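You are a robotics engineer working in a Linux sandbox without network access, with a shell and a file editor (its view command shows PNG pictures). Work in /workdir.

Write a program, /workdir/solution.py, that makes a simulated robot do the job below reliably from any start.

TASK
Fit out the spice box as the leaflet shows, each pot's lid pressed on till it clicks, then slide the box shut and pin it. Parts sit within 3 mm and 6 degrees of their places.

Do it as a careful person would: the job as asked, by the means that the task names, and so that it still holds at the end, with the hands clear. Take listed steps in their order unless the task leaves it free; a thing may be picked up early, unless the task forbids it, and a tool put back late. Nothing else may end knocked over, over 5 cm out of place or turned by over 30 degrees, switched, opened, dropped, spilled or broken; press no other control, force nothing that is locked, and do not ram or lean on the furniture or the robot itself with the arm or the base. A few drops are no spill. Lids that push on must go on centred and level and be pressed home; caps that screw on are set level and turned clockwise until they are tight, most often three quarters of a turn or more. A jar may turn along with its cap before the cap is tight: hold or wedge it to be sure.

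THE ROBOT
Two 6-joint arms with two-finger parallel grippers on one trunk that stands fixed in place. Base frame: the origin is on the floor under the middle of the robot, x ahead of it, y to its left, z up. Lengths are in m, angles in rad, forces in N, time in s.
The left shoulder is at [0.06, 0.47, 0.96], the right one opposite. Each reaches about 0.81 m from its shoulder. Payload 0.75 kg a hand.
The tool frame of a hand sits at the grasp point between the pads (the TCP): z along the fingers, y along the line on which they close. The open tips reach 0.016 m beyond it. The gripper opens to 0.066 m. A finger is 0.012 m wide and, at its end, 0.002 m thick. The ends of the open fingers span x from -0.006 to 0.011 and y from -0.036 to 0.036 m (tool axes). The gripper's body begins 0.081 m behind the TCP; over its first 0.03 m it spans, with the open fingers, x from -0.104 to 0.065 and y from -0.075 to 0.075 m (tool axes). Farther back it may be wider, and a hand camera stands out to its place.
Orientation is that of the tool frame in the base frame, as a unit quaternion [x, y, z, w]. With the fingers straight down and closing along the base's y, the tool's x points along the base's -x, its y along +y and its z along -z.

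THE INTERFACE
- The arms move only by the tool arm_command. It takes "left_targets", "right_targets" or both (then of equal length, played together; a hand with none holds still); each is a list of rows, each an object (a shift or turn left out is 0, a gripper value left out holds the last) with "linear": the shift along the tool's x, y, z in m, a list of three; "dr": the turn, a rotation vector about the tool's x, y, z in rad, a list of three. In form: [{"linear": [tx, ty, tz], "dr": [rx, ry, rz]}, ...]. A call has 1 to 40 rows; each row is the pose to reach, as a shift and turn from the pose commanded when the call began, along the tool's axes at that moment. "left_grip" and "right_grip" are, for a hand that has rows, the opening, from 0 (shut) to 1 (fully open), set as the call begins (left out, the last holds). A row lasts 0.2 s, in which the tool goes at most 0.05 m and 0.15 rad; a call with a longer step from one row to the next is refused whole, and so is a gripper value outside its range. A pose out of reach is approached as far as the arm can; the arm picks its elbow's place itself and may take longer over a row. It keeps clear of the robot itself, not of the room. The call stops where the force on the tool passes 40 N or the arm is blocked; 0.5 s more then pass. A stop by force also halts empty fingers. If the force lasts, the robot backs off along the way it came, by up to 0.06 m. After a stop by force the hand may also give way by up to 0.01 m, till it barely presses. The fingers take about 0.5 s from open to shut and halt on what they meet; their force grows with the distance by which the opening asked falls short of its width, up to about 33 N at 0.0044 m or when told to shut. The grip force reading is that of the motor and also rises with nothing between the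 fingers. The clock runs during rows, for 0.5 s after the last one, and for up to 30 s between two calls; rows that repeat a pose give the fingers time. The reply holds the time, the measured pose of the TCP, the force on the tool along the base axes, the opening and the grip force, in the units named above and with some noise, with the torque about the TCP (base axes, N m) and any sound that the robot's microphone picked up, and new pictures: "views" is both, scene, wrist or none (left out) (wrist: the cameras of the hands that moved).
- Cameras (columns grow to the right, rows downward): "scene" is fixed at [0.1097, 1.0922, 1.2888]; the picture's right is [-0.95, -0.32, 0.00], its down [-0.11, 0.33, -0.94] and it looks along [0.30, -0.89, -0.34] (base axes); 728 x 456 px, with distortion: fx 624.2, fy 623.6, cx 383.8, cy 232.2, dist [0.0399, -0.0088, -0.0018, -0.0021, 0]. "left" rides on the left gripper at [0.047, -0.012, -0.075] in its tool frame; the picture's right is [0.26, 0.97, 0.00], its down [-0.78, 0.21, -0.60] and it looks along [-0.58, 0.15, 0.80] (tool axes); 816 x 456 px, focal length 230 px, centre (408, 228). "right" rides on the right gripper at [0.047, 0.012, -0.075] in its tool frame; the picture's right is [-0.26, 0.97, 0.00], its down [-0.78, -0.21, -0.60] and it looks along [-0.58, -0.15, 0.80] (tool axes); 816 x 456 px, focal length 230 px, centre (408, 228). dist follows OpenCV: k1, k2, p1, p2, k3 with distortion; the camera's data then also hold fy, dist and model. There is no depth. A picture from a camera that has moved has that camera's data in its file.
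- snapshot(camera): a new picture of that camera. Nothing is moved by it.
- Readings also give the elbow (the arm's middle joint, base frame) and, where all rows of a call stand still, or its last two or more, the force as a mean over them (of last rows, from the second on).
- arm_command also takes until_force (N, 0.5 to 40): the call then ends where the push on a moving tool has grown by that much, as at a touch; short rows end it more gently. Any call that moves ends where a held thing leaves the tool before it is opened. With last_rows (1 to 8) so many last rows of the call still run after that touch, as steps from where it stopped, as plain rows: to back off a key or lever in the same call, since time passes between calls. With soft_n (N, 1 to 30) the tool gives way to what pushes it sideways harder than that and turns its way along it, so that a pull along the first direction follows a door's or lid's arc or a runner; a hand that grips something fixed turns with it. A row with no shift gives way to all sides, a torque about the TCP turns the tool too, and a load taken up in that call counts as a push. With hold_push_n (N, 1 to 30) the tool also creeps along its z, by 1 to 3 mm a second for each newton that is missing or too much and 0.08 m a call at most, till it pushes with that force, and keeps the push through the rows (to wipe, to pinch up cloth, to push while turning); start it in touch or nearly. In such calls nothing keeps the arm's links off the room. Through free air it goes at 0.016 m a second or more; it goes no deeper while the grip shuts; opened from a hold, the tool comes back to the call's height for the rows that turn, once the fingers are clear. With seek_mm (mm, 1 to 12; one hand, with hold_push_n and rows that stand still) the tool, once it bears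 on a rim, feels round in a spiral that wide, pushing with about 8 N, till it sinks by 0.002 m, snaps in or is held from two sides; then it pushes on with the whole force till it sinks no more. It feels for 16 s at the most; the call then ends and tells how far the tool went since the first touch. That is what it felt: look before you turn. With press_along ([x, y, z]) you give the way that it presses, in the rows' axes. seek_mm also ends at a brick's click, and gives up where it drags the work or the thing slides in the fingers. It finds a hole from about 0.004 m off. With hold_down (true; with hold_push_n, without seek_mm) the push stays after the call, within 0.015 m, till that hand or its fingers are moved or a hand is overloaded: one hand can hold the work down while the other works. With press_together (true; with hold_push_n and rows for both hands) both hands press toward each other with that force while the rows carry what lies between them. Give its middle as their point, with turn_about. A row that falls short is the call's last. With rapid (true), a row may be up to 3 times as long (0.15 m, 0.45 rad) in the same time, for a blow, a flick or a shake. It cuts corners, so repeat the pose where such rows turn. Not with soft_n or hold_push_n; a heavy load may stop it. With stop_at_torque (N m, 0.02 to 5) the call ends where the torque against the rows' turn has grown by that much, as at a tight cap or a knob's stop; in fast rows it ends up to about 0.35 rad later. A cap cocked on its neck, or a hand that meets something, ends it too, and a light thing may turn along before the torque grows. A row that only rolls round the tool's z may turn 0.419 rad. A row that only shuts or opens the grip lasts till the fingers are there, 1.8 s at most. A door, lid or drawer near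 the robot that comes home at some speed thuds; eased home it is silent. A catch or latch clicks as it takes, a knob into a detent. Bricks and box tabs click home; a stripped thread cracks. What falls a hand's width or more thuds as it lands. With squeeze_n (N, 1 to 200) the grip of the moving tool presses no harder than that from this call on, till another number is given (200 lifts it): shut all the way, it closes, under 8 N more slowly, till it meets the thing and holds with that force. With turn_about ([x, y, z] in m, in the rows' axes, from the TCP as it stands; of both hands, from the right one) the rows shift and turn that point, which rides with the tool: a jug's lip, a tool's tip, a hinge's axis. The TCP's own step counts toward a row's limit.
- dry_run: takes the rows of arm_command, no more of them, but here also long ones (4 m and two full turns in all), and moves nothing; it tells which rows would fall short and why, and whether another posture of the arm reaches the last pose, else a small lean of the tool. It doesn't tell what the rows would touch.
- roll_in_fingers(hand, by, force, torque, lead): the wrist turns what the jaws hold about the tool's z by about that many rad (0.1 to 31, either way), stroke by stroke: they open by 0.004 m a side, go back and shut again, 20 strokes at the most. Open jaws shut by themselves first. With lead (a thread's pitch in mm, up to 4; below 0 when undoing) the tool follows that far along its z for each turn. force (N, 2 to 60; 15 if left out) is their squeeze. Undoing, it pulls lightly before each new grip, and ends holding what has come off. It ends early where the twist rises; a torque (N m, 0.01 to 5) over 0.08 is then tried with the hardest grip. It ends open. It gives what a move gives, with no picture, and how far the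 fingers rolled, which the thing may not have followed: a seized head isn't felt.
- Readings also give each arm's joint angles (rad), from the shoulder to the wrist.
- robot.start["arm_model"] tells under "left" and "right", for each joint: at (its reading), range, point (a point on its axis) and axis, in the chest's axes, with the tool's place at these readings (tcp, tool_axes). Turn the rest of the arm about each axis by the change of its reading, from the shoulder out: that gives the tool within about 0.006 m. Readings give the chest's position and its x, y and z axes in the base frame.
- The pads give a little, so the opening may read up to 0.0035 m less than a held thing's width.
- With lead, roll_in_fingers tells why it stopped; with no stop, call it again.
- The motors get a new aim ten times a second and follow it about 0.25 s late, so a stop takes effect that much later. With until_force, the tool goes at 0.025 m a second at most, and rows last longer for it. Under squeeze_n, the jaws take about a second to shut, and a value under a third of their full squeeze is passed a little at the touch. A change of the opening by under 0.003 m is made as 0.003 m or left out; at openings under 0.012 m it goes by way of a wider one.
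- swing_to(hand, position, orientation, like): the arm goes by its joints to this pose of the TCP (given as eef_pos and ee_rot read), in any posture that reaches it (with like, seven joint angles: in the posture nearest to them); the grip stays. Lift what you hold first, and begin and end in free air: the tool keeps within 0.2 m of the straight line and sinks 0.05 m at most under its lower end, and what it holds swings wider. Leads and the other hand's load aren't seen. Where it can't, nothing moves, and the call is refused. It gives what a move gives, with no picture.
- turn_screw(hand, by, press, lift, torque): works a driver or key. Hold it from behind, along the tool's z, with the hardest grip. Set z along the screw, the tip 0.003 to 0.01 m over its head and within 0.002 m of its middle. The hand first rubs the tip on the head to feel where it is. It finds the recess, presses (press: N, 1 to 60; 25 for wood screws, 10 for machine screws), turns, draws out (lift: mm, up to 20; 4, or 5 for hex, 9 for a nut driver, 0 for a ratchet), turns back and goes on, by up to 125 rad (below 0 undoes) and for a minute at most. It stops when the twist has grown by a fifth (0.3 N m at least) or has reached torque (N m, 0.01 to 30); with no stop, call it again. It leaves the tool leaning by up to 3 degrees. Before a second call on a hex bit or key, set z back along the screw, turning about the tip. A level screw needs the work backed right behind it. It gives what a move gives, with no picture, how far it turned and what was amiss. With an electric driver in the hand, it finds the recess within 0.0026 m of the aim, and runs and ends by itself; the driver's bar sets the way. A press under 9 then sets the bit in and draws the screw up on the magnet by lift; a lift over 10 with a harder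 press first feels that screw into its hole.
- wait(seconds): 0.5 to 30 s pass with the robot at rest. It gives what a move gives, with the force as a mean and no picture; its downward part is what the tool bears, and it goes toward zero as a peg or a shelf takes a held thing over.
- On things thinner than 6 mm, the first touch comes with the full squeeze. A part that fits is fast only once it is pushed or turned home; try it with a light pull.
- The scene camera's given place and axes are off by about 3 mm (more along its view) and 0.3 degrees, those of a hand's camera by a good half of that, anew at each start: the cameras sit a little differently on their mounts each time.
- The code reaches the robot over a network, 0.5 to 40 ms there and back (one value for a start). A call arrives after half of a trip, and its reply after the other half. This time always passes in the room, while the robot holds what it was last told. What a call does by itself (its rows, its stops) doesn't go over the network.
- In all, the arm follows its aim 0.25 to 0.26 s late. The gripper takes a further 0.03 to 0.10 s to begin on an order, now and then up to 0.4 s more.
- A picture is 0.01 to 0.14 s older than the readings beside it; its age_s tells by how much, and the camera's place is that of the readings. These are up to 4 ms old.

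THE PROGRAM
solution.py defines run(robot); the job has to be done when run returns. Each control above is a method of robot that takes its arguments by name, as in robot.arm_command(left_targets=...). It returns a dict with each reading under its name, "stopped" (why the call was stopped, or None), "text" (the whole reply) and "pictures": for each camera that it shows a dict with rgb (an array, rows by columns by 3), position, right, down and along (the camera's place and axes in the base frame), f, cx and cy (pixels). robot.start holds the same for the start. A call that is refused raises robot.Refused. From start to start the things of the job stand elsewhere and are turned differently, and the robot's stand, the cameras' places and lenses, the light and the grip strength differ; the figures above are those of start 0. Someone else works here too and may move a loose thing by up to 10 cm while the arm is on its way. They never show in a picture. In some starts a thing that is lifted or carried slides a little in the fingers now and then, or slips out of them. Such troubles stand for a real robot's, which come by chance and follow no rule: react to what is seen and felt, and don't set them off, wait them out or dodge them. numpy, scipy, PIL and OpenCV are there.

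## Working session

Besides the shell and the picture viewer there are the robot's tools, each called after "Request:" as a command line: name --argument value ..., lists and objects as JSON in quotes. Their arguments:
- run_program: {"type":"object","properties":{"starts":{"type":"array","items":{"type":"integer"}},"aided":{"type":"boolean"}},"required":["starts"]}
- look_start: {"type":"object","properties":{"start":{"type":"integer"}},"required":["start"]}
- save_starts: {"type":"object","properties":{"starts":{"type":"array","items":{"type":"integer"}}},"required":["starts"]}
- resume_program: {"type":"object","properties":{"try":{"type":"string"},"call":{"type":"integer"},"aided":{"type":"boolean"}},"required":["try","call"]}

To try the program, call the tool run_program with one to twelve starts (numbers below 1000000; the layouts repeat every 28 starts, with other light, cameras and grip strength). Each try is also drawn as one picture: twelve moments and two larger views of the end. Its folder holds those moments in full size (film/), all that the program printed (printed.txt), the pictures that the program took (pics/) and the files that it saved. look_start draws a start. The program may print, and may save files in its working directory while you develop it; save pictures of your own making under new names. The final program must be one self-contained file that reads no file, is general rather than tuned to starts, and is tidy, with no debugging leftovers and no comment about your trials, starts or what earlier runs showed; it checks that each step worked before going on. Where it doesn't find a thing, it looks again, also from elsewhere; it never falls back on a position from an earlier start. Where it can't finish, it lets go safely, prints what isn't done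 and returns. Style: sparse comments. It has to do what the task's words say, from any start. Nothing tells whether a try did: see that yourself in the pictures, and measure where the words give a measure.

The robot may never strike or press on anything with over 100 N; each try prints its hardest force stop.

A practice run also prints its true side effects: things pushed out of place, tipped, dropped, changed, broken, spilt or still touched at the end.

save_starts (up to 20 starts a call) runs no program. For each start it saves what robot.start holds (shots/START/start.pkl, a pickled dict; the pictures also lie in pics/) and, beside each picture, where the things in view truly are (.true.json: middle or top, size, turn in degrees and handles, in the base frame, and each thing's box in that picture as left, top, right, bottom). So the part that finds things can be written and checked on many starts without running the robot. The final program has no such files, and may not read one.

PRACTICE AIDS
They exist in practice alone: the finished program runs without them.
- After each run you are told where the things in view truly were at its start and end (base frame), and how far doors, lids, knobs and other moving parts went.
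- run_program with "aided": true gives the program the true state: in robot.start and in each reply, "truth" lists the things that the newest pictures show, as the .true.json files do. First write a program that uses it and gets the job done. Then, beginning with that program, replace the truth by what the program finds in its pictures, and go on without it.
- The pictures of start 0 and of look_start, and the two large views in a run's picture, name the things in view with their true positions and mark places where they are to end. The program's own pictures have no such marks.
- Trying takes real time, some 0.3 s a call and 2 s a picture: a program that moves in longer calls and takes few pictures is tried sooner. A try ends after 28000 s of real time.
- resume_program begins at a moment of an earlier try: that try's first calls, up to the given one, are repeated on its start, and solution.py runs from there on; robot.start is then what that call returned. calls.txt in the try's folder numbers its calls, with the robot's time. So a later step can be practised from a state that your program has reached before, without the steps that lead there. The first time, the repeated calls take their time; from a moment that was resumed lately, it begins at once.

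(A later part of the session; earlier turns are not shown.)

View /workdir/runs/032_start175/film.png

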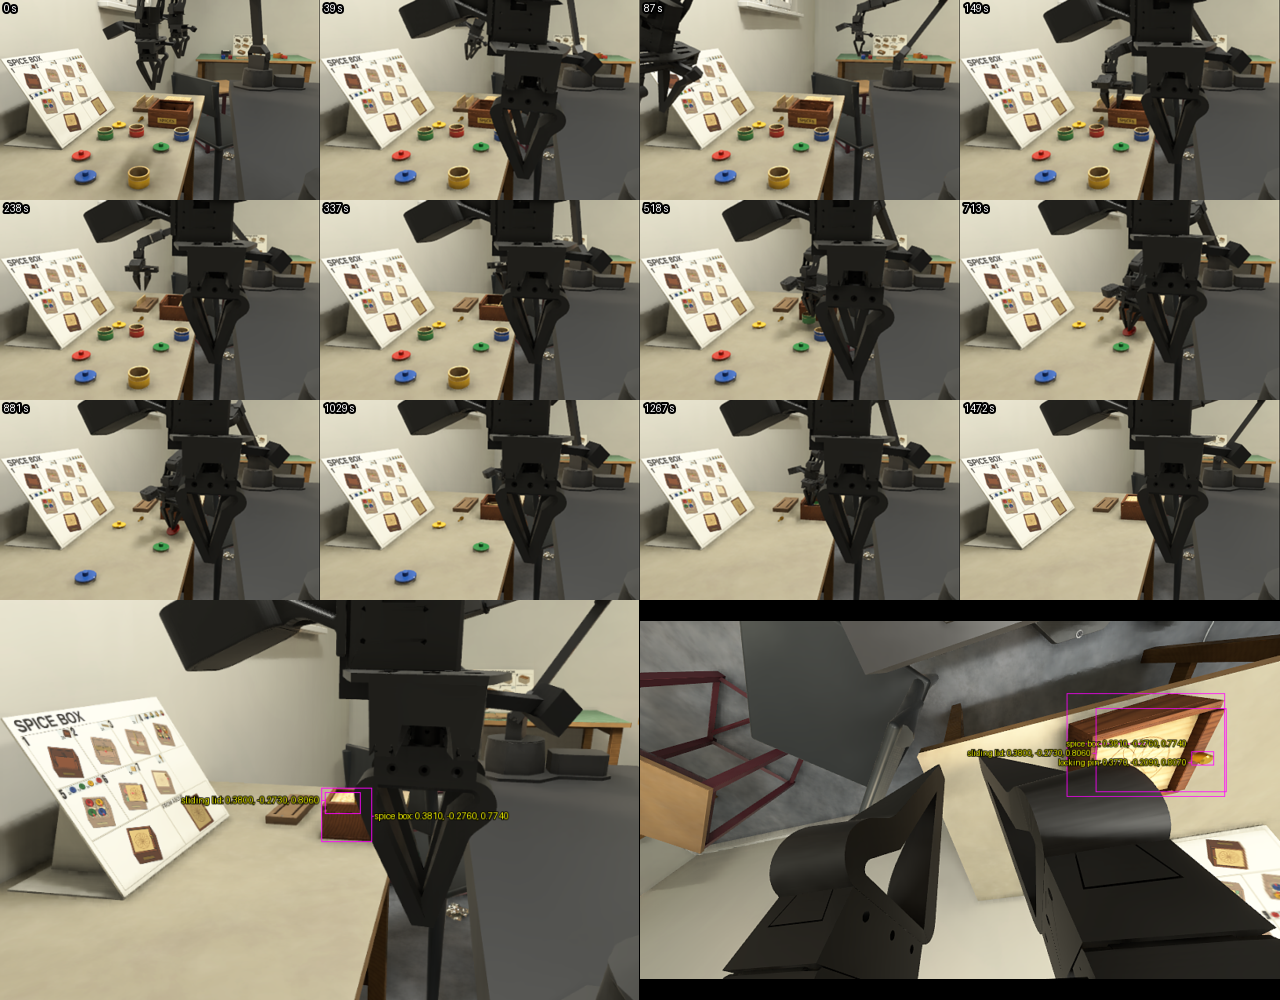

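```bash
cd /workdir && ls runs/032_start175/pics | wc -l; ls runs/032_start175/pics | grep png | tr '\n' ' '; echo; for r in runs/032_*; do echo $r $(tail -1 $r/calls.txt) $(ls $r/pics | grep -c png); done; cat tools/lids.py | head -40
```

```text
522
000_left.png 000_right.png 000_scene.png 006_right.png 007_right.png 009_right.png 010_right.png 011_right.png 014_right.png 015_right.png 018_right.png 019_right.png 022_right.png 024_right.png 026_right.png 028_right.png 030_right.png 032_right.png 037_left.png 038_left.png 039_left.png 041_left.png 042_left.png 045_left.png 046_left.png 049_left.png 050_left.png 053_left.png 054_left.png 057_left.png 058_left.png 061_left.png 062_left.png 066_right.png 070_right.png 073_right.png 075_right.png 082_right.png 085_right.png 095_right.png 099_right.png 105_right.png 108_right.png 110_right.png 114_right.png 118_right.png 123_right.png 130_right.png 135_right.png 141_right.png 144_right.png 148_right.png 152_right.png 156_right.png 159_right.png 161_right.png 164_right.png 166_right.png 168_right.png 171_right.png 173_right.png 176_right.png 181_right.png 185_right.png 188_right.png 195_right.png 203_right.png 206_right.png 208_right.png 212_right.png 216_right.png 221_left.png 225_left.png 229_left.png 231_left.png 242_right.png 249_right.png 253_right.png 255_right.png 257_right.png 261_right.png 263_right.png 265_right.png 269_right.png 273_right.png 277_left.png 281_right.png 283_right.png 289_right.png 291_right.png 298_right.png 303_right.png 312_right.png 314_right.png 317_right.png 321_right.png 325_right.png 329_right.png 331_right.png 336_right.png 338_right.png 341_right.png 344_right.png 349_right.png 353_left.png 355_left.png 363_left.png 366_left.png 373_right.png 376_right.png 380_right.png 383_right.png 385_right.png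 389_right.png 391_right.png 393_right.png 396_right.png 402_right.png 407_right.png 414_right.png 422_right.png 424_right.png 427_right.png 430_right.png 436_right.png 441_right.png 448_right.png 450_right.png 455_right.png 457_right.png 459_right.png 461_right.png 463_right.png 465_right.png 470_right.png 472_right.png 478_right.png 483_right.png 486_right.png 494_right.png 496_right.png 500_right.png 504_right.png 508_right.png 511_right.png 517_right.png 522_right.png 527_right.png 529_right.png 531_right.png 535_right.png 537_right.png 540_right.png 542_right.png 549_right.png 551_right.png 553_right.png 556_right.png 560_right.png 564_right.png 568_right.png 575_right.png 578_right.png 582_right.png 587_right.png 589_right.png 591_right.png 593_right.png 595_right.png 601_right.png 607_right.png 611_right.png 615_right.png 624_right.png 626_right.png 629_right.png 632_right.png 636_right.png 641_right.png 648_right.png 652_right.png 656_right.png 658_right.png 660_right.png 665_right.png 668_right.png 670_right.png 674_right.png 676_right.png 682_right.png 685_right.png 688_right.png 692_right.png 700_right.png 702_right.png 709_right.png 714_right.png 722_right.png 724_right.png 726_right.png 729_right.png 735_right.png 737_right.png 740_right.png 746_right.png 749_right.png 752_right.png 758_right.png 762_right.png 764_right.png 766_right.png 769_right.png 772_right.png 776_right.png 779_right.png 782_right.png 786_left.png 791_left.png 800_left.png 802_left.png 810_right.png 813_right.png 821_right.png 823_right.png 825_right.png 827_right.png 829_right.png 832_right.png 835_right.png 842_right.png 845_right.png 848_right.png 852_right.png 856_right.png 858_right.png 860_right.png 863_right.png 868_right.png 871_right.png 875_right.png 879_right.png 883_right.png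 887_right.png 892_right.png 898_right.png 901_right.png 907_right.png 914_right.png 916_right.png 923_right.png 929_right.png 936_right.png 939_right.png 943_right.png 945_right.png 948_right.png 950_right.png 952_right.png 954_right.png 958_right.png 961_right.png 
runs/032_start175 901 1471.9 s arm_command 261
runs/032_start176 686 1161.2 s arm_command 195
runs/032_start177 745 1236.6 s arm_command 212
runs/032_start178 746 1269.9 s arm_command 207
runs/032_start179 694 1219.5 s arm_command 199
runs/032_start181 656 1130.7 s arm_command 197
runs/032_start182 724 1261.7 s arm_command 207
runs/032_start183 662 1178.3 s arm_command 199
runs/032_start184 735 1217.9 s arm_command 207
runs/032_start185 701 1195.0 s arm_command 196
import re,sys,glob
for f in sorted(sum((glob.glob('/workdir/runs/%s*/notes.txt'%a) for a in sys.argv[1:]),[])):
    out=[]
    for sec in open(f).read().split('===== ')[1:]:
        if not sec.startswith('press on'): continue
        s=''
        for l in sec.split('\n'):
            n=re.findall(r'-?\d+\.\d*',l.split('] ',1)[-1].split('[',1)[-1])
            if '] push' in l: s+=' %s:%.0f'%(l.split()[3],-float(n[2]))
            elif '>>' in l: s+=' *' if 'click' in l or 'snap' in l else ' ?'
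            elif 'TROUBLE' in l: s+=' T'
            elif 'stuck' in l: s+=' S'
            elif '] rel' in l and float(n[2])<6: s+=' (%.0f)'%float(n[2])
        out.append(s)
    if out: print(f.split('/')[-2][-3:],' |'.join(out))
```

```bash
cd /workdir && export OMP_NUM_THREADS=1 && cat > /tmp/m.py <<'E'
import glob,cv2,numpy as np,sys,os
run,a,b=sys.argv[1],int(sys.argv[2]),int(sys.argv[3])
fs=[f for f in sorted(glob.glob('/workdir/runs/%s/pics/*.png'%run)) if a<=int(os.path.basename(f)[:3])<=b]
ims=[]
for f in fs:
    im=cv2.imread(f)[40:400,230:630]
    im=cv2.resize(im,(250,225),interpolation=cv2.INTER_AREA)
    cv2.putText(im,os.path.basename(f)[:5],(3,15),0,.5,(0,255,255),2)
    ims.append(im)
while len(ims)%7: ims.append(np.zeros_like(ims[0]))
cv2.imwrite('/workdir/v/a.png',np.vstack([np.hstack(ims[i:i+7]) for i in range(0,len(ims),7)]))
print(len(fs))
E
python3 /tmp/m.py 032_start175 448 590
```

```text
40
```

View /workdir/v/a.png

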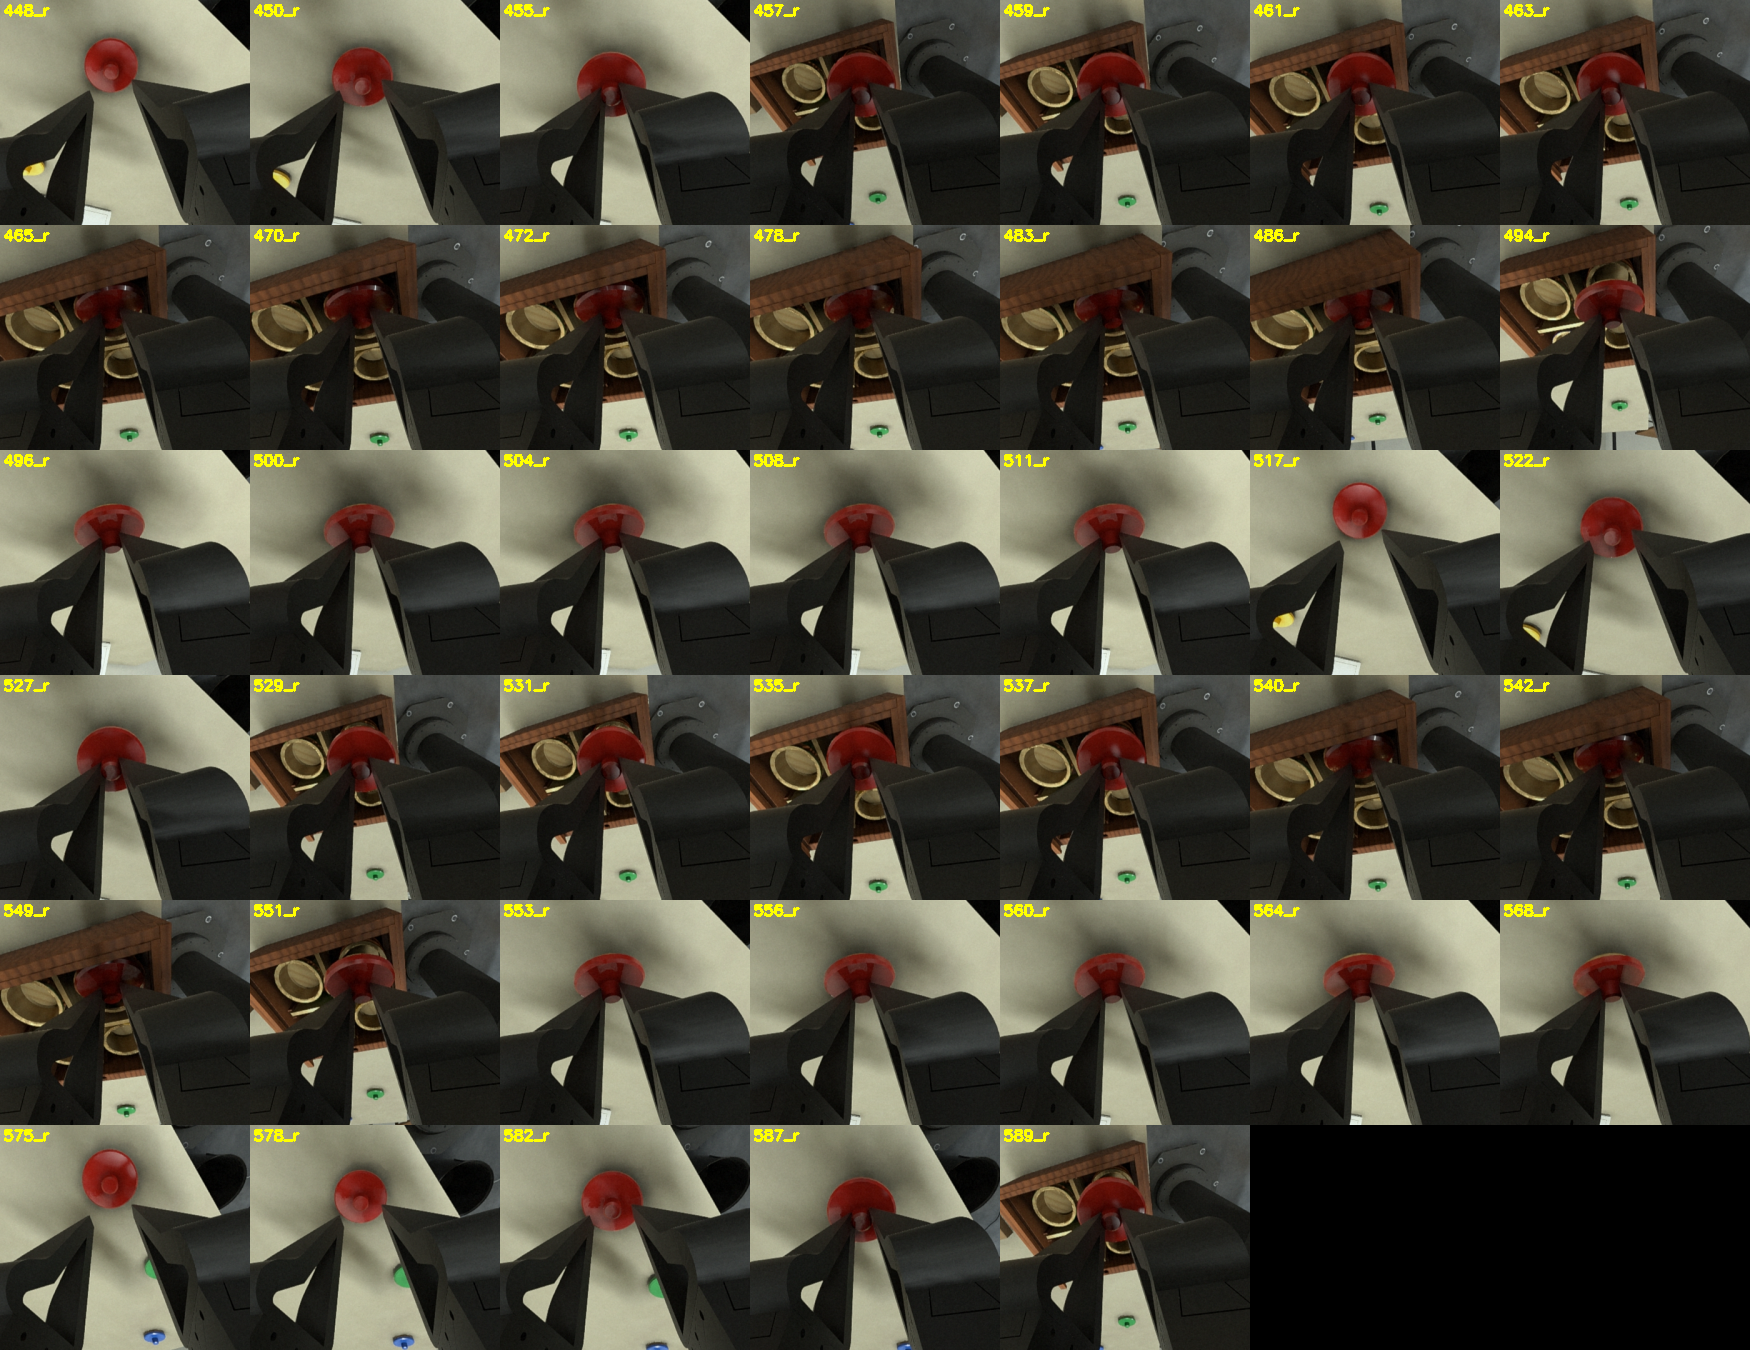

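```bash
cd /workdir && export OMP_NUM_THREADS=1 && python3 /tmp/m.py 032_start175 591 735
```

```text
36
```

View /workdir/v/a.png

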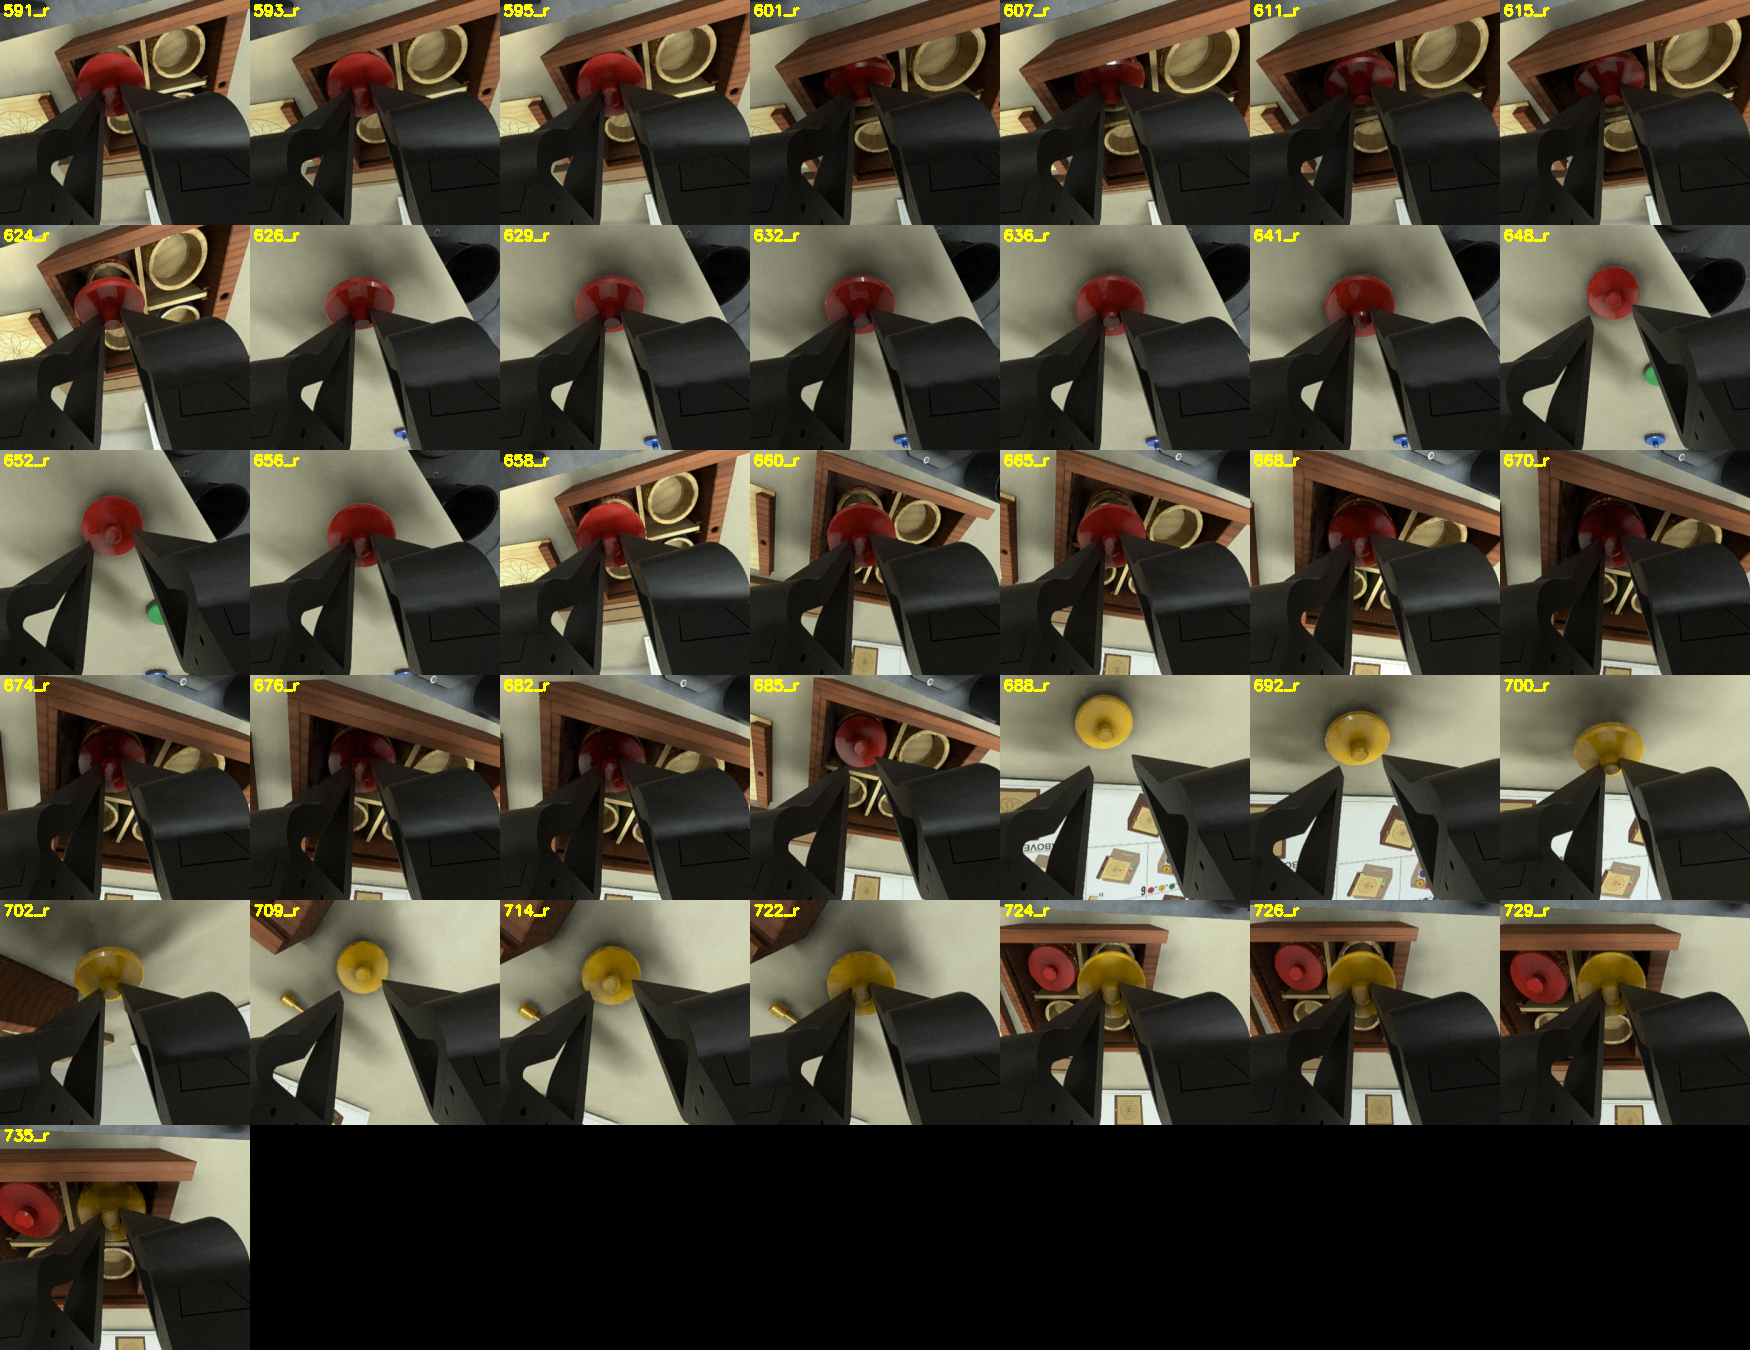

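```bash
cd /workdir && export OMP_NUM_THREADS=1 OPENBLAS_NUM_THREADS=1 && cp solution.py final_032.py && cp -r src src_032 && wc -l src/*.py && grep -n "def " src/5*.py src/6*.py
```

```text
    84 src/00_head.py
   211 src/10_shapes.py
   208 src/20_vision.py
   240 src/30_arm.py
   447 src/40_world.py
   295 src/50_hands.py
   127 src/55_room.py
   410 src/60_job.py
  2022 total
src/50_hands.py:13:def above(T, height):
src/50_hands.py:17:def within(A, B, shift, turn):
src/50_hands.py:22:def between_pads(T, deeper=True):
src/50_hands.py:33:    def __init__(self, point, yaw, lean, width, opening, release, cost=0.0, rest=np.eye(4), tight=2.5, turns=TURNS[:1]):
src/50_hands.py:41:    def __init__(self, robot):
src/50_hands.py:48:    def side(self, arm):
src/50_hands.py:51:    def family(self, thing):
src/50_hands.py:54:    def travel(self, arm, goal, gap=None):
src/50_hands.py:75:    def park(self, arm):
src/50_hands.py:80:    def use(self, arm):
src/50_hands.py:83:    def look(self, arm, seek=(), gap=None):
src/50_hands.py:90:    def feel(self, view):
src/50_hands.py:113:    def survey(self):
src/50_hands.py:137:    def inspect(self, point, seek, earlier=()):
src/50_hands.py:158:    def find(self, thing):
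src/50_hands.py:160:        def look_at(point, earlier=()):
src/50_hands.py:176:    def best_pose(self, grip, poses, costs, gap, ignore, limit=np.inf):
src/50_hands.py:190:    def ways(self, thing, grips, arms, ignore=(), spare=1.5):
src/50_hands.py:203:    def plan(self, thing, ways, goals, costs=0.0):
src/50_hands.py:212:    def take(self, thing, way):
src/50_hands.py:244:    def hand_for(self, arm, T, height=0.0):
src/50_hands.py:248:    def steer(self, arm, T, lead=(0, 0, 0), **tolerances):
src/50_hands.py:257:    def lift(self, arm):
src/50_hands.py:261:    def let_go(self, arm, holder=None):
src/50_hands.py:271:    def put_down(self, arm, T):
src/50_hands.py:284:    def best_goal(self, arm, goals):
src/50_hands.py:288:    def put_back(self, arm):
src/50_hands.py:294:    def note(self, *words):
src/55_room.py:7:def pin_grip(flip, lean, roll=0.0, aside=0.0, skew=None):
src/55_room.py:17:def far_grips(z):
src/55_room.py:39:    def loose(self):
src/55_room.py:42:    def zone(self, thing, height):
src/55_room.py:51:    def relocate(self, thing, merit, extra=np.zeros((0, 3)), reserved=None, gain=0.3):
src/55_room.py:103:    def ease(self, poses, grips, arms):
src/55_room.py:109:    def stow(self, thing, reserved):
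src/55_room.py:115:    def unblock(self, thing):
src/60_job.py:21:def cell(colour, z, out=0.032):
src/60_job.py:27:    def __init__(self, robot):
src/60_job.py:31:    def get_ready(self):
src/60_job.py:41:    def station(self, poses):
src/60_job.py:53:    def stow(self, thing, reserved):
src/60_job.py:56:    def find_lost(self):
src/60_job.py:63:    def arrange(self, wanted):
src/60_job.py:74:    def fetch(self, thing, seats):
src/60_job.py:96:    def bring(self, thing):
src/60_job.py:102:    def best_seat(self, seats):
src/60_job.py:106:    def hover(self, seats, height, seek=()):
src/60_job.py:120:    def watch(self, seat, lead=(0, 0, 0)):
src/60_job.py:127:    def offset(self, seat, lead=(0, 0, 0)):
src/60_job.py:130:    def insert(self, seats, heights, play, guided=0, asides=(0, 0, 1.5, -1.5), skewed=0):
src/60_job.py:158:    def press(self, seat, forces, until_heard=False):
src/60_job.py:170:    def leave(self, seat):
src/60_job.py:176:    def confirm(self, thing, seat, play):
src/60_job.py:194:    def level(self, seats):
src/60_job.py:215:    def tamp(self, divider, seat):
src/60_job.py:231:    def fit_divider(self, name, yaw, between):
src/60_job.py:247:    def set_pot(self, colour):
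src/60_job.py:256:    def press_lid(self, colour):
src/60_job.py:284:    def advance(self, x, z=0.0):
src/60_job.py:294:    def thread(self):
src/60_job.py:306:    def shove(self, cover):
src/60_job.py:325:    def slide_shut(self):
src/60_job.py:349:    def pin_it(self):
src/60_job.py:362:    def recover(self):
src/60_job.py:375:    def persist(self, step, *arguments):
src/60_job.py:387:    def withdraw(self):
src/60_job.py:393:    def steps(self):
src/60_job.py:402:def run(robot):
```

```bash
cd /workdir && cat src/60_job.py
```

```text
# ---------------------------------------------------------------- the job

FLOOR, GROOVE, RIM, LID_ON_POT = 0.0063, 0.057, 0.0687, 0.026
SHUT = upright(0.0025, 0, GROOVE)
PINNED = upright(0.0665, 0, 0.044)
OUTSIDE = shifted(SHUT, (0.15, 0, 0.0025))
NOSE = (-0.071, 0, 0)
SKEW = 0.35
WALL_TOPS = np.array([T @ turn for T in (upright(0, -0.0665, RIM), upright(0, 0.0665, RIM), upright(-0.069, 0, RIM, np.pi / 2))
                      for turn in TURNS[::12]])

# Grips to fit each kind of thing with.
FIT = {
    "divider": [Grip((-x * np.cos(flip), 0, 29), flip, lean, 4, 20, 12, x * 0.02) for x in (16, 24) for flip in FLIPS for lean in LEANS[:4]],
    "pot": [Grip((0, y, 28.5), 0, lean, 4, 16, 8, tight=-1, turns=TURNS) for y in (-23, 23) for lean in LEANS[:2]],
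    "pot lid": CARRY["pot lid"][:2],
    "sliding lid": [Grip((64, 0, 10 + 4 * lean), side * np.pi / 2, lean, 14, 30, 24, 2.0 * (side > 0)) for side in (-1, 1) for lean in LEANS[:2]],
    "pin": [pin_grip(0, -0.6, roll) for roll in (0, -0.1, 0.1)]}


def cell(colour, z, out=0.032):
    x, y = COLOUR_CELLS[colour]
    return upright(-0.0025 + out * x, out * y, z)


class Job(Mover):
    def __init__(self, robot):
        super().__init__(robot)
        self.box, self.waiting, self.sought, self.shoves = self.things["box"], [], [], 0

    def get_ready(self):
        world, rack = self.world, self.things["rack"]
        self.survey()
        for thing in (rack, self.box):
            self.find(thing)
        for name, x in (("lower divider", -0.02), ("upper divider", 0.02)):
            world.lay(self.things[name], rack.pose @ upright(x, 0, 0, np.pi / 2), 0.002, 0.01)
            self.things[name].trust = 3
        rack.shape = rack_shape(False)

    def station(self, poses):
        """How hard it is for the right hand to work on the box at these poses."""
        arm = self.right
        far = np.linalg.norm(poses[:, :2, 3] - arm.shoulder[:2], axis=1)
        cost, near = 20 * far, far < 0.55
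        ends = poses[near, None] @ [SHUT, OUTSIDE]
        slide = np.min([arm.strain(ends @ grip.tool).max(1) + grip.cost for grip in FIT["sliding lid"]], 0)
        pin = arm.strain(poses[near, None] @ PINNED @ TURNS[::2] @ FIT["pin"][0].tool).min(1)
        overhang = self.world.on_table(ends[:, 1:, :3, 3]) < 0.03
        cost[near] = np.minimum(cost[near], 15 * np.maximum(far[near] - 0.46, 0) + slide + 0.5 * pin + overhang)
        return cost + 4 * np.maximum(-0.3 - poses[:, 1, 3], 0)

    def stow(self, thing, reserved):
        return self.relocate(thing, self.station, reserved=reserved) if thing is self.box else super().stow(thing, reserved)

    def find_lost(self):
        """Look for what is missing, once for each attempt at a step: it may be hidden behind something."""
        for thing in self.world.things:
            if not thing.known and thing not in self.sought:
                self.find(thing)
                self.sought += [thing] * (not thing.known)

    def arrange(self, wanted):
        """Know where everything is, put down what has fallen, and have the box where the right hand can work on it."""
        self.find_lost()
        for thing in self.loose():
            if thing.perched and thing is not wanted:
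                self.stow(thing, None)
        loaded = len(self.family(self.box)) > 1 or wanted.perched
        for _ in range(8):
            if loaded and self.station(self.box.pose[None])[0] < 4 or not self.relocate(self.box, self.station, gain=0.7):
                return

    def fetch(self, thing, seats):
        """Get a thing into the right hand with a grip that suits one of the seats in the box."""
        arm, grips = self.right, FIT[thing.kind]
        if arm.held:
            if not self.box.known:
                self.find(self.box)
            if self.best_seat(seats) is not None:
                return
            self.put_back(arm)
        for _ in range(10):
            self.arrange(thing)
            way, _ = self.plan(thing, self.ways(thing, grips, [arm]), self.box.pose @ seats)
            self.note("fetch", thing.name, way and (round(way.cost, 2), round(way.grip.cost, 2)))
            if thing in self.loose() and (way is None or way.cost > 2) and self.bring(thing):
                continue
            if way is None:
                self.find(thing)
                break
            if self.take(thing, way):
                return self.lift(arm)
        raise Trouble(f"the {thing.name} could not be taken")

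    def bring(self, thing):
        grips = FIT[thing.kind]
        hand = apply(grips[0].tool, hand_points(grips[0].opening))
        low = hand[apply(thing.rest, hand)[:, 2] < 0.075] if thing.turns else hand[:0]
        return self.relocate(thing, lambda poses: self.ease(poses, grips, [self.right]), low, gain=0.5)

    def best_seat(self, seats):
        k = self.best_goal(self.right, self.box.pose @ seats)
        return None if k is None else seats[k]

    def hover(self, seats, height, seek=()):
        """Carry the held thing to above the best of the seats, with the box in sight; returns that seat."""
        arm, box = self.right, self.box
        for _ in range(4):
            planned, seat = box.pose, self.best_seat(seats)
            if seat is None:
                break
            self.travel(arm, self.hand_for(arm, planned @ seat, height))
            if box not in self.look(arm, [box, *seek]).seen:
                self.find(box)
            elif within(planned, box.pose, 0.008, 0.1):
                return seat
        raise Trouble(f"the {arm.held.name} could not be brought over the box")

    def watch(self, seat, lead=(0, 0, 0)):
        """Look while the held thing may be touching the box; returns how far its point `lead` is from its place in the seat."""
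        self.world.loosen(self.box, 0.6 * MM, 0.005)
        self.look(self.right, [self.box])
        self.note("rel", self.offset(seat, lead) * 1000, self.box in self.seen, twist(self.box.pose)[[0, 1, 5]] * 1000)
        return self.offset(seat, lead)

    def offset(self, seat, lead=(0, 0, 0)):
        return twist(inv(self.box.pose @ seat @ frame(lead)) @ self.right.held.pose @ frame(lead))

    def insert(self, seats, heights, play, guided=0, asides=(0, 0, 1.5, -1.5), skewed=0):
        """Lower the held thing into the box in stages (mm), looking between them; returns the seat.

        It is lined up to within `play` until it is in touch with its guides; below `guided` it may stay stuck.
        Each new try aims a little aside. In the first `skewed` stages it is turned, to pass between the walls with room to spare.
        """
        arm, box = self.right, self.box
        for aside in asides:
            seat = self.hover(seats, heights[0] * MM)
            line = shifted(seat, aside * play * MM * unit((box.pose[:3, :3].T @ arm.pose[:3, 0]) * (1, 1, 0)))
            turned = max((line @ upright(0, 0, 0, yaw) for yaw in (-SKEW, SKEW)), key=lambda T: arm.room(self.hand_for(arm, box.pose @ T, 0.05)))
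            stages = [above(turned if k <= skewed and skewed else line, height * MM) for k, height in enumerate(heights)]
            for k, stage in enumerate(stages[1:]):
                for _ in range(3):
                    sank = self.steer(arm, box.pose @ stage, side=0.7 * play * MM, height=2.5 * MM)
                    off = self.watch(above(stage, seat[2, 3] - stage[2, 3])) / MM
                    if not sank or off[2] < guided or np.abs(off[:2]).max() < play and np.abs(off[3:5]).max() < 25:
                        break
                if not sank and off[2] > guided or off[2] < guided and np.abs(off[:2]).max() > 4.5 or abs(off[5]) > 60:
                    self.note("stuck")
                    break
                if not sank or stage is stages[-1]:
                    return seat
            for stage in stages[k::-1]:
                self.steer(arm, box.pose @ stage, side=1.5 * MM, height=3 * MM)
            arm.fresh = True
        raise Trouble(f"the {arm.held.name} does not go in")

    def press(self, seat, forces, until_heard=False):
        """Push the held thing down on to its seat, harder and harder; returns how high it stays."""
        arm, heard = self.right, self.right.heard
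        goal = self.hand_for(arm, self.box.pose @ seat)
        for force in forces:
            arm.push(goal, -force * UP)
            self.note("push", force, arm.error(goal) * 1000)
            if until_heard and arm.heard > heard:
                break
        arm.push(goal, 0 * UP)
        return self.watch(seat)[2]

    def leave(self, seat):
        """Let go of the held thing in the box, where it settles at the height of its seat."""
        thing = self.right.held
        self.let_go(self.right, self.box)
        thing.local = frame((*thing.local[:2, 3], seat[2, 3]), seat[:3, :3])

    def confirm(self, thing, seat, play):
        """Check that a part sits in its seat, from several sides if need be; a part that is not in the box at all is lost."""
        wanted, views, found = [self.box, thing], [], None
        for k in range(4):
            if k:
                thing.put_in(self.box, seat)
            views.append(self.inspect(thing.pose[:3, 3], wanted, views) if k else self.look(self.right, wanted))
            self.note("confirm", thing.name, thing in views[-1].seen, (thing.local[:3, 3] - seat[:3, 3]) * 1000)
            if thing in self.seen:
                found = thing.local
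                if np.linalg.norm((found - seat)[:2, 3]) < play:
                    return
        if found is None:
            thing.lose()
        else:
            thing.local = found
        raise Trouble(f"the {thing.name} is not in its place")

    def level(self, seats):
        """Stand the held divider on a wall of the box, which levels it in the fingers and shows how deep it hangs."""
        arm, box, divider = self.right, self.box, self.right.held
        arm.rise(max(TABLE + RIM + 0.04 - divider.pose[2, 3], 0))
        seat = self.best_seat(seats)
        parallel = WALL_TOPS if seat is None else WALL_TOPS[WALL_TOPS[:, :3, 0] @ seat[:3, 0] > 0.9]
        wall = self.hover(WALL_TOPS if self.best_seat(parallel) is None else parallel, 0.035)
        self.steer(arm, above(box.pose @ wall, 0.008), side=1.0 * MM, height=3 * MM)
        self.watch(wall)
        arm.grip(0, squeeze=6)
        arm.push(self.hand_for(arm, box.pose @ wall), -4 * UP)
        arm.grip(0)
        self.watch(wall)
        hand = inv(box.pose @ wall) @ arm.pose
        slip = apply(hand, PAD) - apply(inv(divider.local), PAD)
        if abs(slip[2]) > 8 * MM:
            raise Trouble(f"the {divider.name} missed the wall")
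        self.note("level", slip * 1000, twist(frame(-PAD) @ inv(hand) @ frame(slip * (1, 1, 0)) @ inv(divider.local) @ frame(PAD)) * 1000)
        divider.local = arm.taken = between_pads(inv(hand) @ frame(slip * (1, 1, 0)) @ inv(arm.taken)) @ arm.taken
        arm.rise(0.018)

    def tamp(self, divider, seat):
        """Push a divider that hangs in its guides home with the fingertips."""
        arm = self.right
        tips = [seat @ Grip((0, 0, 41), yaw, 0, 0, 0, 0).tool for yaw in (np.pi / 2, -np.pi / 2)]
        tips = min(tips, key=lambda T: arm.strain(self.box.pose @ T))
        self.travel(arm, above(self.box.pose @ tips, 0.055), 0.02)
        self.look(arm, [self.box])
        goal = self.box.pose @ tips
        arm.move(goal, step=0.005)
        arm.push(goal, -10 * UP)
        high = -arm.error(goal)[2]
        self.note("tamp", high * 1000)
        arm.rise(HOVER)
        if high > 4 * MM:
            raise Trouble(f"the {divider.name} does not go down")

    def fit_divider(self, name, yaw, between):
        """`between` is the height above its seat (mm) at which it is between the walls but still over their ribs."""
        divider, seats = self.things[name], upright(-0.0025, 0, FLOOR, yaw) @ TURNS[::12]
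        if divider.holder is self.box:
            self.tamp(divider, seats[0])
        else:
            again = self.right.held is divider
            self.fetch(divider, seats)
            if again:
                self.level(seats)
            seat = self.insert(seats, (80, 70, between + 1, between, *range(between - 9, 15, -12), 10), 1.0, between + 2, [0], 2)
            if self.offset(seat)[2] > 15 * MM or self.press(seat, (2, 5, 8)) > 3 * MM or self.askew:
                raise Trouble(f"the {name} does not go down")
            self.leave(seat)
        self.confirm(divider, seats[0], 3 * MM)

    def set_pot(self, colour):
        pot, seats = self.things[f"{colour} pot"], cell(colour, FLOOR, 0.0335) @ TURNS
        if pot.holder is not self.box:
            self.fetch(pot, seats)
            seat = self.insert(seats, (80, 45, 10), 2.0)
            self.right.move(self.hand_for(self.right, self.box.pose @ seat, -0.001), step=0.005)
            self.leave(seat)
        self.confirm(pot, seats[0], 8 * MM)

    def press_lid(self, colour):
        arm, box, pot, lid = self.right, self.box, self.things[f"{colour} pot"], self.things[f"{colour} pot lid"]
        seats = cell(colour, FLOOR + LID_ON_POT) @ TURNS
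        if lid.joined:
            lid.put_in(box, seats[0])
            self.find(lid)
            lid.joined = np.linalg.norm((box.pose @ seats[0] - lid.pose)[:3, 3]) < 0.012
        if lid.joined:
            ways = self.ways(lid, FIT[lid.kind], [arm], [pot])
            if not (ways and self.take(lid, ways[0])):
                raise Trouble(f"the {lid.name} could not be taken again")
        else:
            self.fetch(lid, seats)
            self.hover(upright(*pot.local[:2, 3], FLOOR + LID_ON_POT) @ TURNS, 0.058, [pot])
            heard = arm.heard
            self.press(self.insert(upright(*pot.local[:2, 3], FLOOR + LID_ON_POT) @ TURNS, (55, 30, 10, 3), 1.2), (8, 14, 20, 26, 30), True)
            if arm.heard == heard:
                raise Trouble(f"the {lid.name} did not click")
            lid.joined = True
        seat = min(seats, key=lambda seat: abs(self.offset(seat)[5]))
        for _ in range(3):
            if np.hypot(*self.offset(seat)[:2]) > 0.9 * MM:
                self.steer(arm, box.pose @ above(seat, self.offset(seat)[2]), side=0.5 * MM)
                self.watch(seat)
        self.leave(seat)
        pot.local = upright(*lid.local[:2, 3], FLOOR)
        self.confirm(lid, seat, 2.0 * MM)

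    def advance(self, x, z=0.0):
        """Move the held sliding lid along the grooves until it is x mm short of shut; False if the box goes along instead."""
        goal = shifted(SHUT, (x * MM, 0, z * MM))
        for _ in range(3):
            self.steer(self.right, self.box.pose @ goal, NOSE, side=1.0 * MM, height=1.0 * MM, turn=0.5 * DEG)
            off = self.watch(goal, NOSE) / MM
            if x < 140 or abs(off[1]) < 1.2 and abs(off[2]) + 0.065 * abs(off[3]) < 1.5:
                break
        return self.box in self.seen and abs(off[0]) < 3.5

    def thread(self):
        """Get the held sliding lid's nose into the grooves."""
        self.box.shape = filled_box_shape([self.things[f"{colour} pot lid"].local[:2, 3] / MM for colour in COLOUR_CELLS])
        for z in (2.5, 1.5, 3.5, 0.5, 4.5):
            self.hover(OUTSIDE[None], 0.0)
            if all(self.advance(x, z - sink) for x, sink in ((147, 0), (143, 0), (135, 1), (120, 2))):
                return
            for _ in range(4):
                if self.advance(150, z) or self.box not in self.seen:
                    break
        raise Trouble("the sliding lid does not go into its grooves")

    def shove(self, cover):
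        """Push the sliding lid home with a finger behind its bar: held fast, it would bind in the grooves."""
        arm, box = self.right, self.box
        way, _ = self.plan(cover, self.ways(cover, FIT[cover.kind], [arm], self.family(box)), box.pose @ SHUT[None])
        if way is None:
            raise Trouble("the sliding lid is out of reach")
        tool = above(way.grip.tool, 3 * MM)
        self.travel(arm, above(cover.pose @ tool, 0.02), MAX_GAP)
        self.look(arm, [box])
        arm.move(cover.pose @ tool)
        for short, step in ((0.006, 0.008), (-0.007, 0.003)):
            goal = box.pose @ shifted(SHUT, (short + 0.007 - MAX_GAP / 2, 0, 0)) @ tool
            arm.move(goal, step=step)
            self.note("shove", arm.error(goal) * 1000)
        arm.move(arm.pose @ frame(0.012 * tool[0, :3]))
        arm.rise(HOVER)
        cover.put_in(box, SHUT)
        self.world.loosen(box, 2 * MM, 0.01)

    def slide_shut(self):
        cover, box = self.things["sliding lid"], self.box
        box.shape = box_shape()
        self.find_lost()
        off = twist(inv(box.pose @ SHUT) @ cover.pose)
        cover.joined = off[0] < 0.13 and np.abs(off[1:] / (0.005, 0.01, 0.1, 0.15, 0.1)).max() < 1
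        if cover.joined:
            cover.put_in(box, inv(box.pose) @ cover.pose)
        else:
            self.fetch(cover, OUTSIDE[None])
            self.thread()
            cover.joined = True
            for x in (105, 90, 75, 60):
                if not self.advance(x):
                    break
            self.leave(SHUT)
            box.shape = box_shape()
        self.shoves += 1
        if self.shoves > 5:
            raise Trouble("the sliding lid is jammed")
        self.shove(cover)
        self.confirm(cover, SHUT, 2.2 * MM)
        cover.local, box.shape = SHUT, shut_box_shape()

    def pin_it(self):
        arm, pin = self.right, self.things["pin"]
        if pin.holder is not self.box:
            self.fetch(pin, PINNED @ TURNS)
            seat = self.insert(PINNED @ TURNS, (50, 37, 34, 23, 12, 2), 1.1, 22)
            if self.press(seat, (2, 5)) > 4 * MM and self.press(seat, (10, 15)) > 4 * MM:
                self.put_back(arm)
                self.slide_shut()
                raise Trouble("the pin does not go down")
            self.leave(seat)
        pin.local = PINNED
        self.confirm(pin, PINNED, 4 * MM)

    def recover(self):
        """Get the hands clear after a mishap, and empty but for a divider, which is safest where it is."""
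        for arm in self.arms:
            if arm.held and arm.held.joined:
                self.let_go(arm, self.box)
            if arm.emptied:
                arm.held.lose()
                arm.held.fallen, arm.held = True, None
            if arm.held and arm.held.kind != "divider":
                self.put_back(arm)
            elif arm.pose[2, 3] < TABLE + 0.13:
                arm.rise(HOVER)

    def persist(self, step, *arguments):
        """Try a step until it works; returns the last trouble if it does not."""
        for _ in range(8):
            try:
                self.sought = []
                self.recover()
                return step(*arguments)
            except (Trouble, ValueError, cv2.error) as trouble:
                last = trouble
                self.note("TROUBLE", trouble)
        return last

    def withdraw(self):
        for arm in self.arms:
            if arm.held:
                self.put_back(arm)
            self.park(arm)

    def steps(self):
        steps = [("find the parts", self.get_ready),
                 ("fit the lower divider", self.fit_divider, "lower divider", 0, 45),
                 ("fit the upper divider", self.fit_divider, "upper divider", np.pi / 2, 52)]
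        steps += [(f"set in the {colour} pot", self.set_pot, colour) for colour in COLOUR_CELLS]
        steps += [(f"press on the {colour} lid", self.press_lid, colour) for colour in COLOUR_CELLS]
        return steps + [("slide the box shut", self.slide_shut), ("pin it", self.pin_it)]


def run(robot):
    job = Job(robot)
    steps = job.steps()
    for k, (_, *step) in enumerate(steps):
        trouble = job.persist(*step)
        if trouble:
            print(f"Gave up: {trouble}. Not done: {', '.join(name for name, *_ in steps[k:])}.")
            break
    job.persist(job.withdraw)
```

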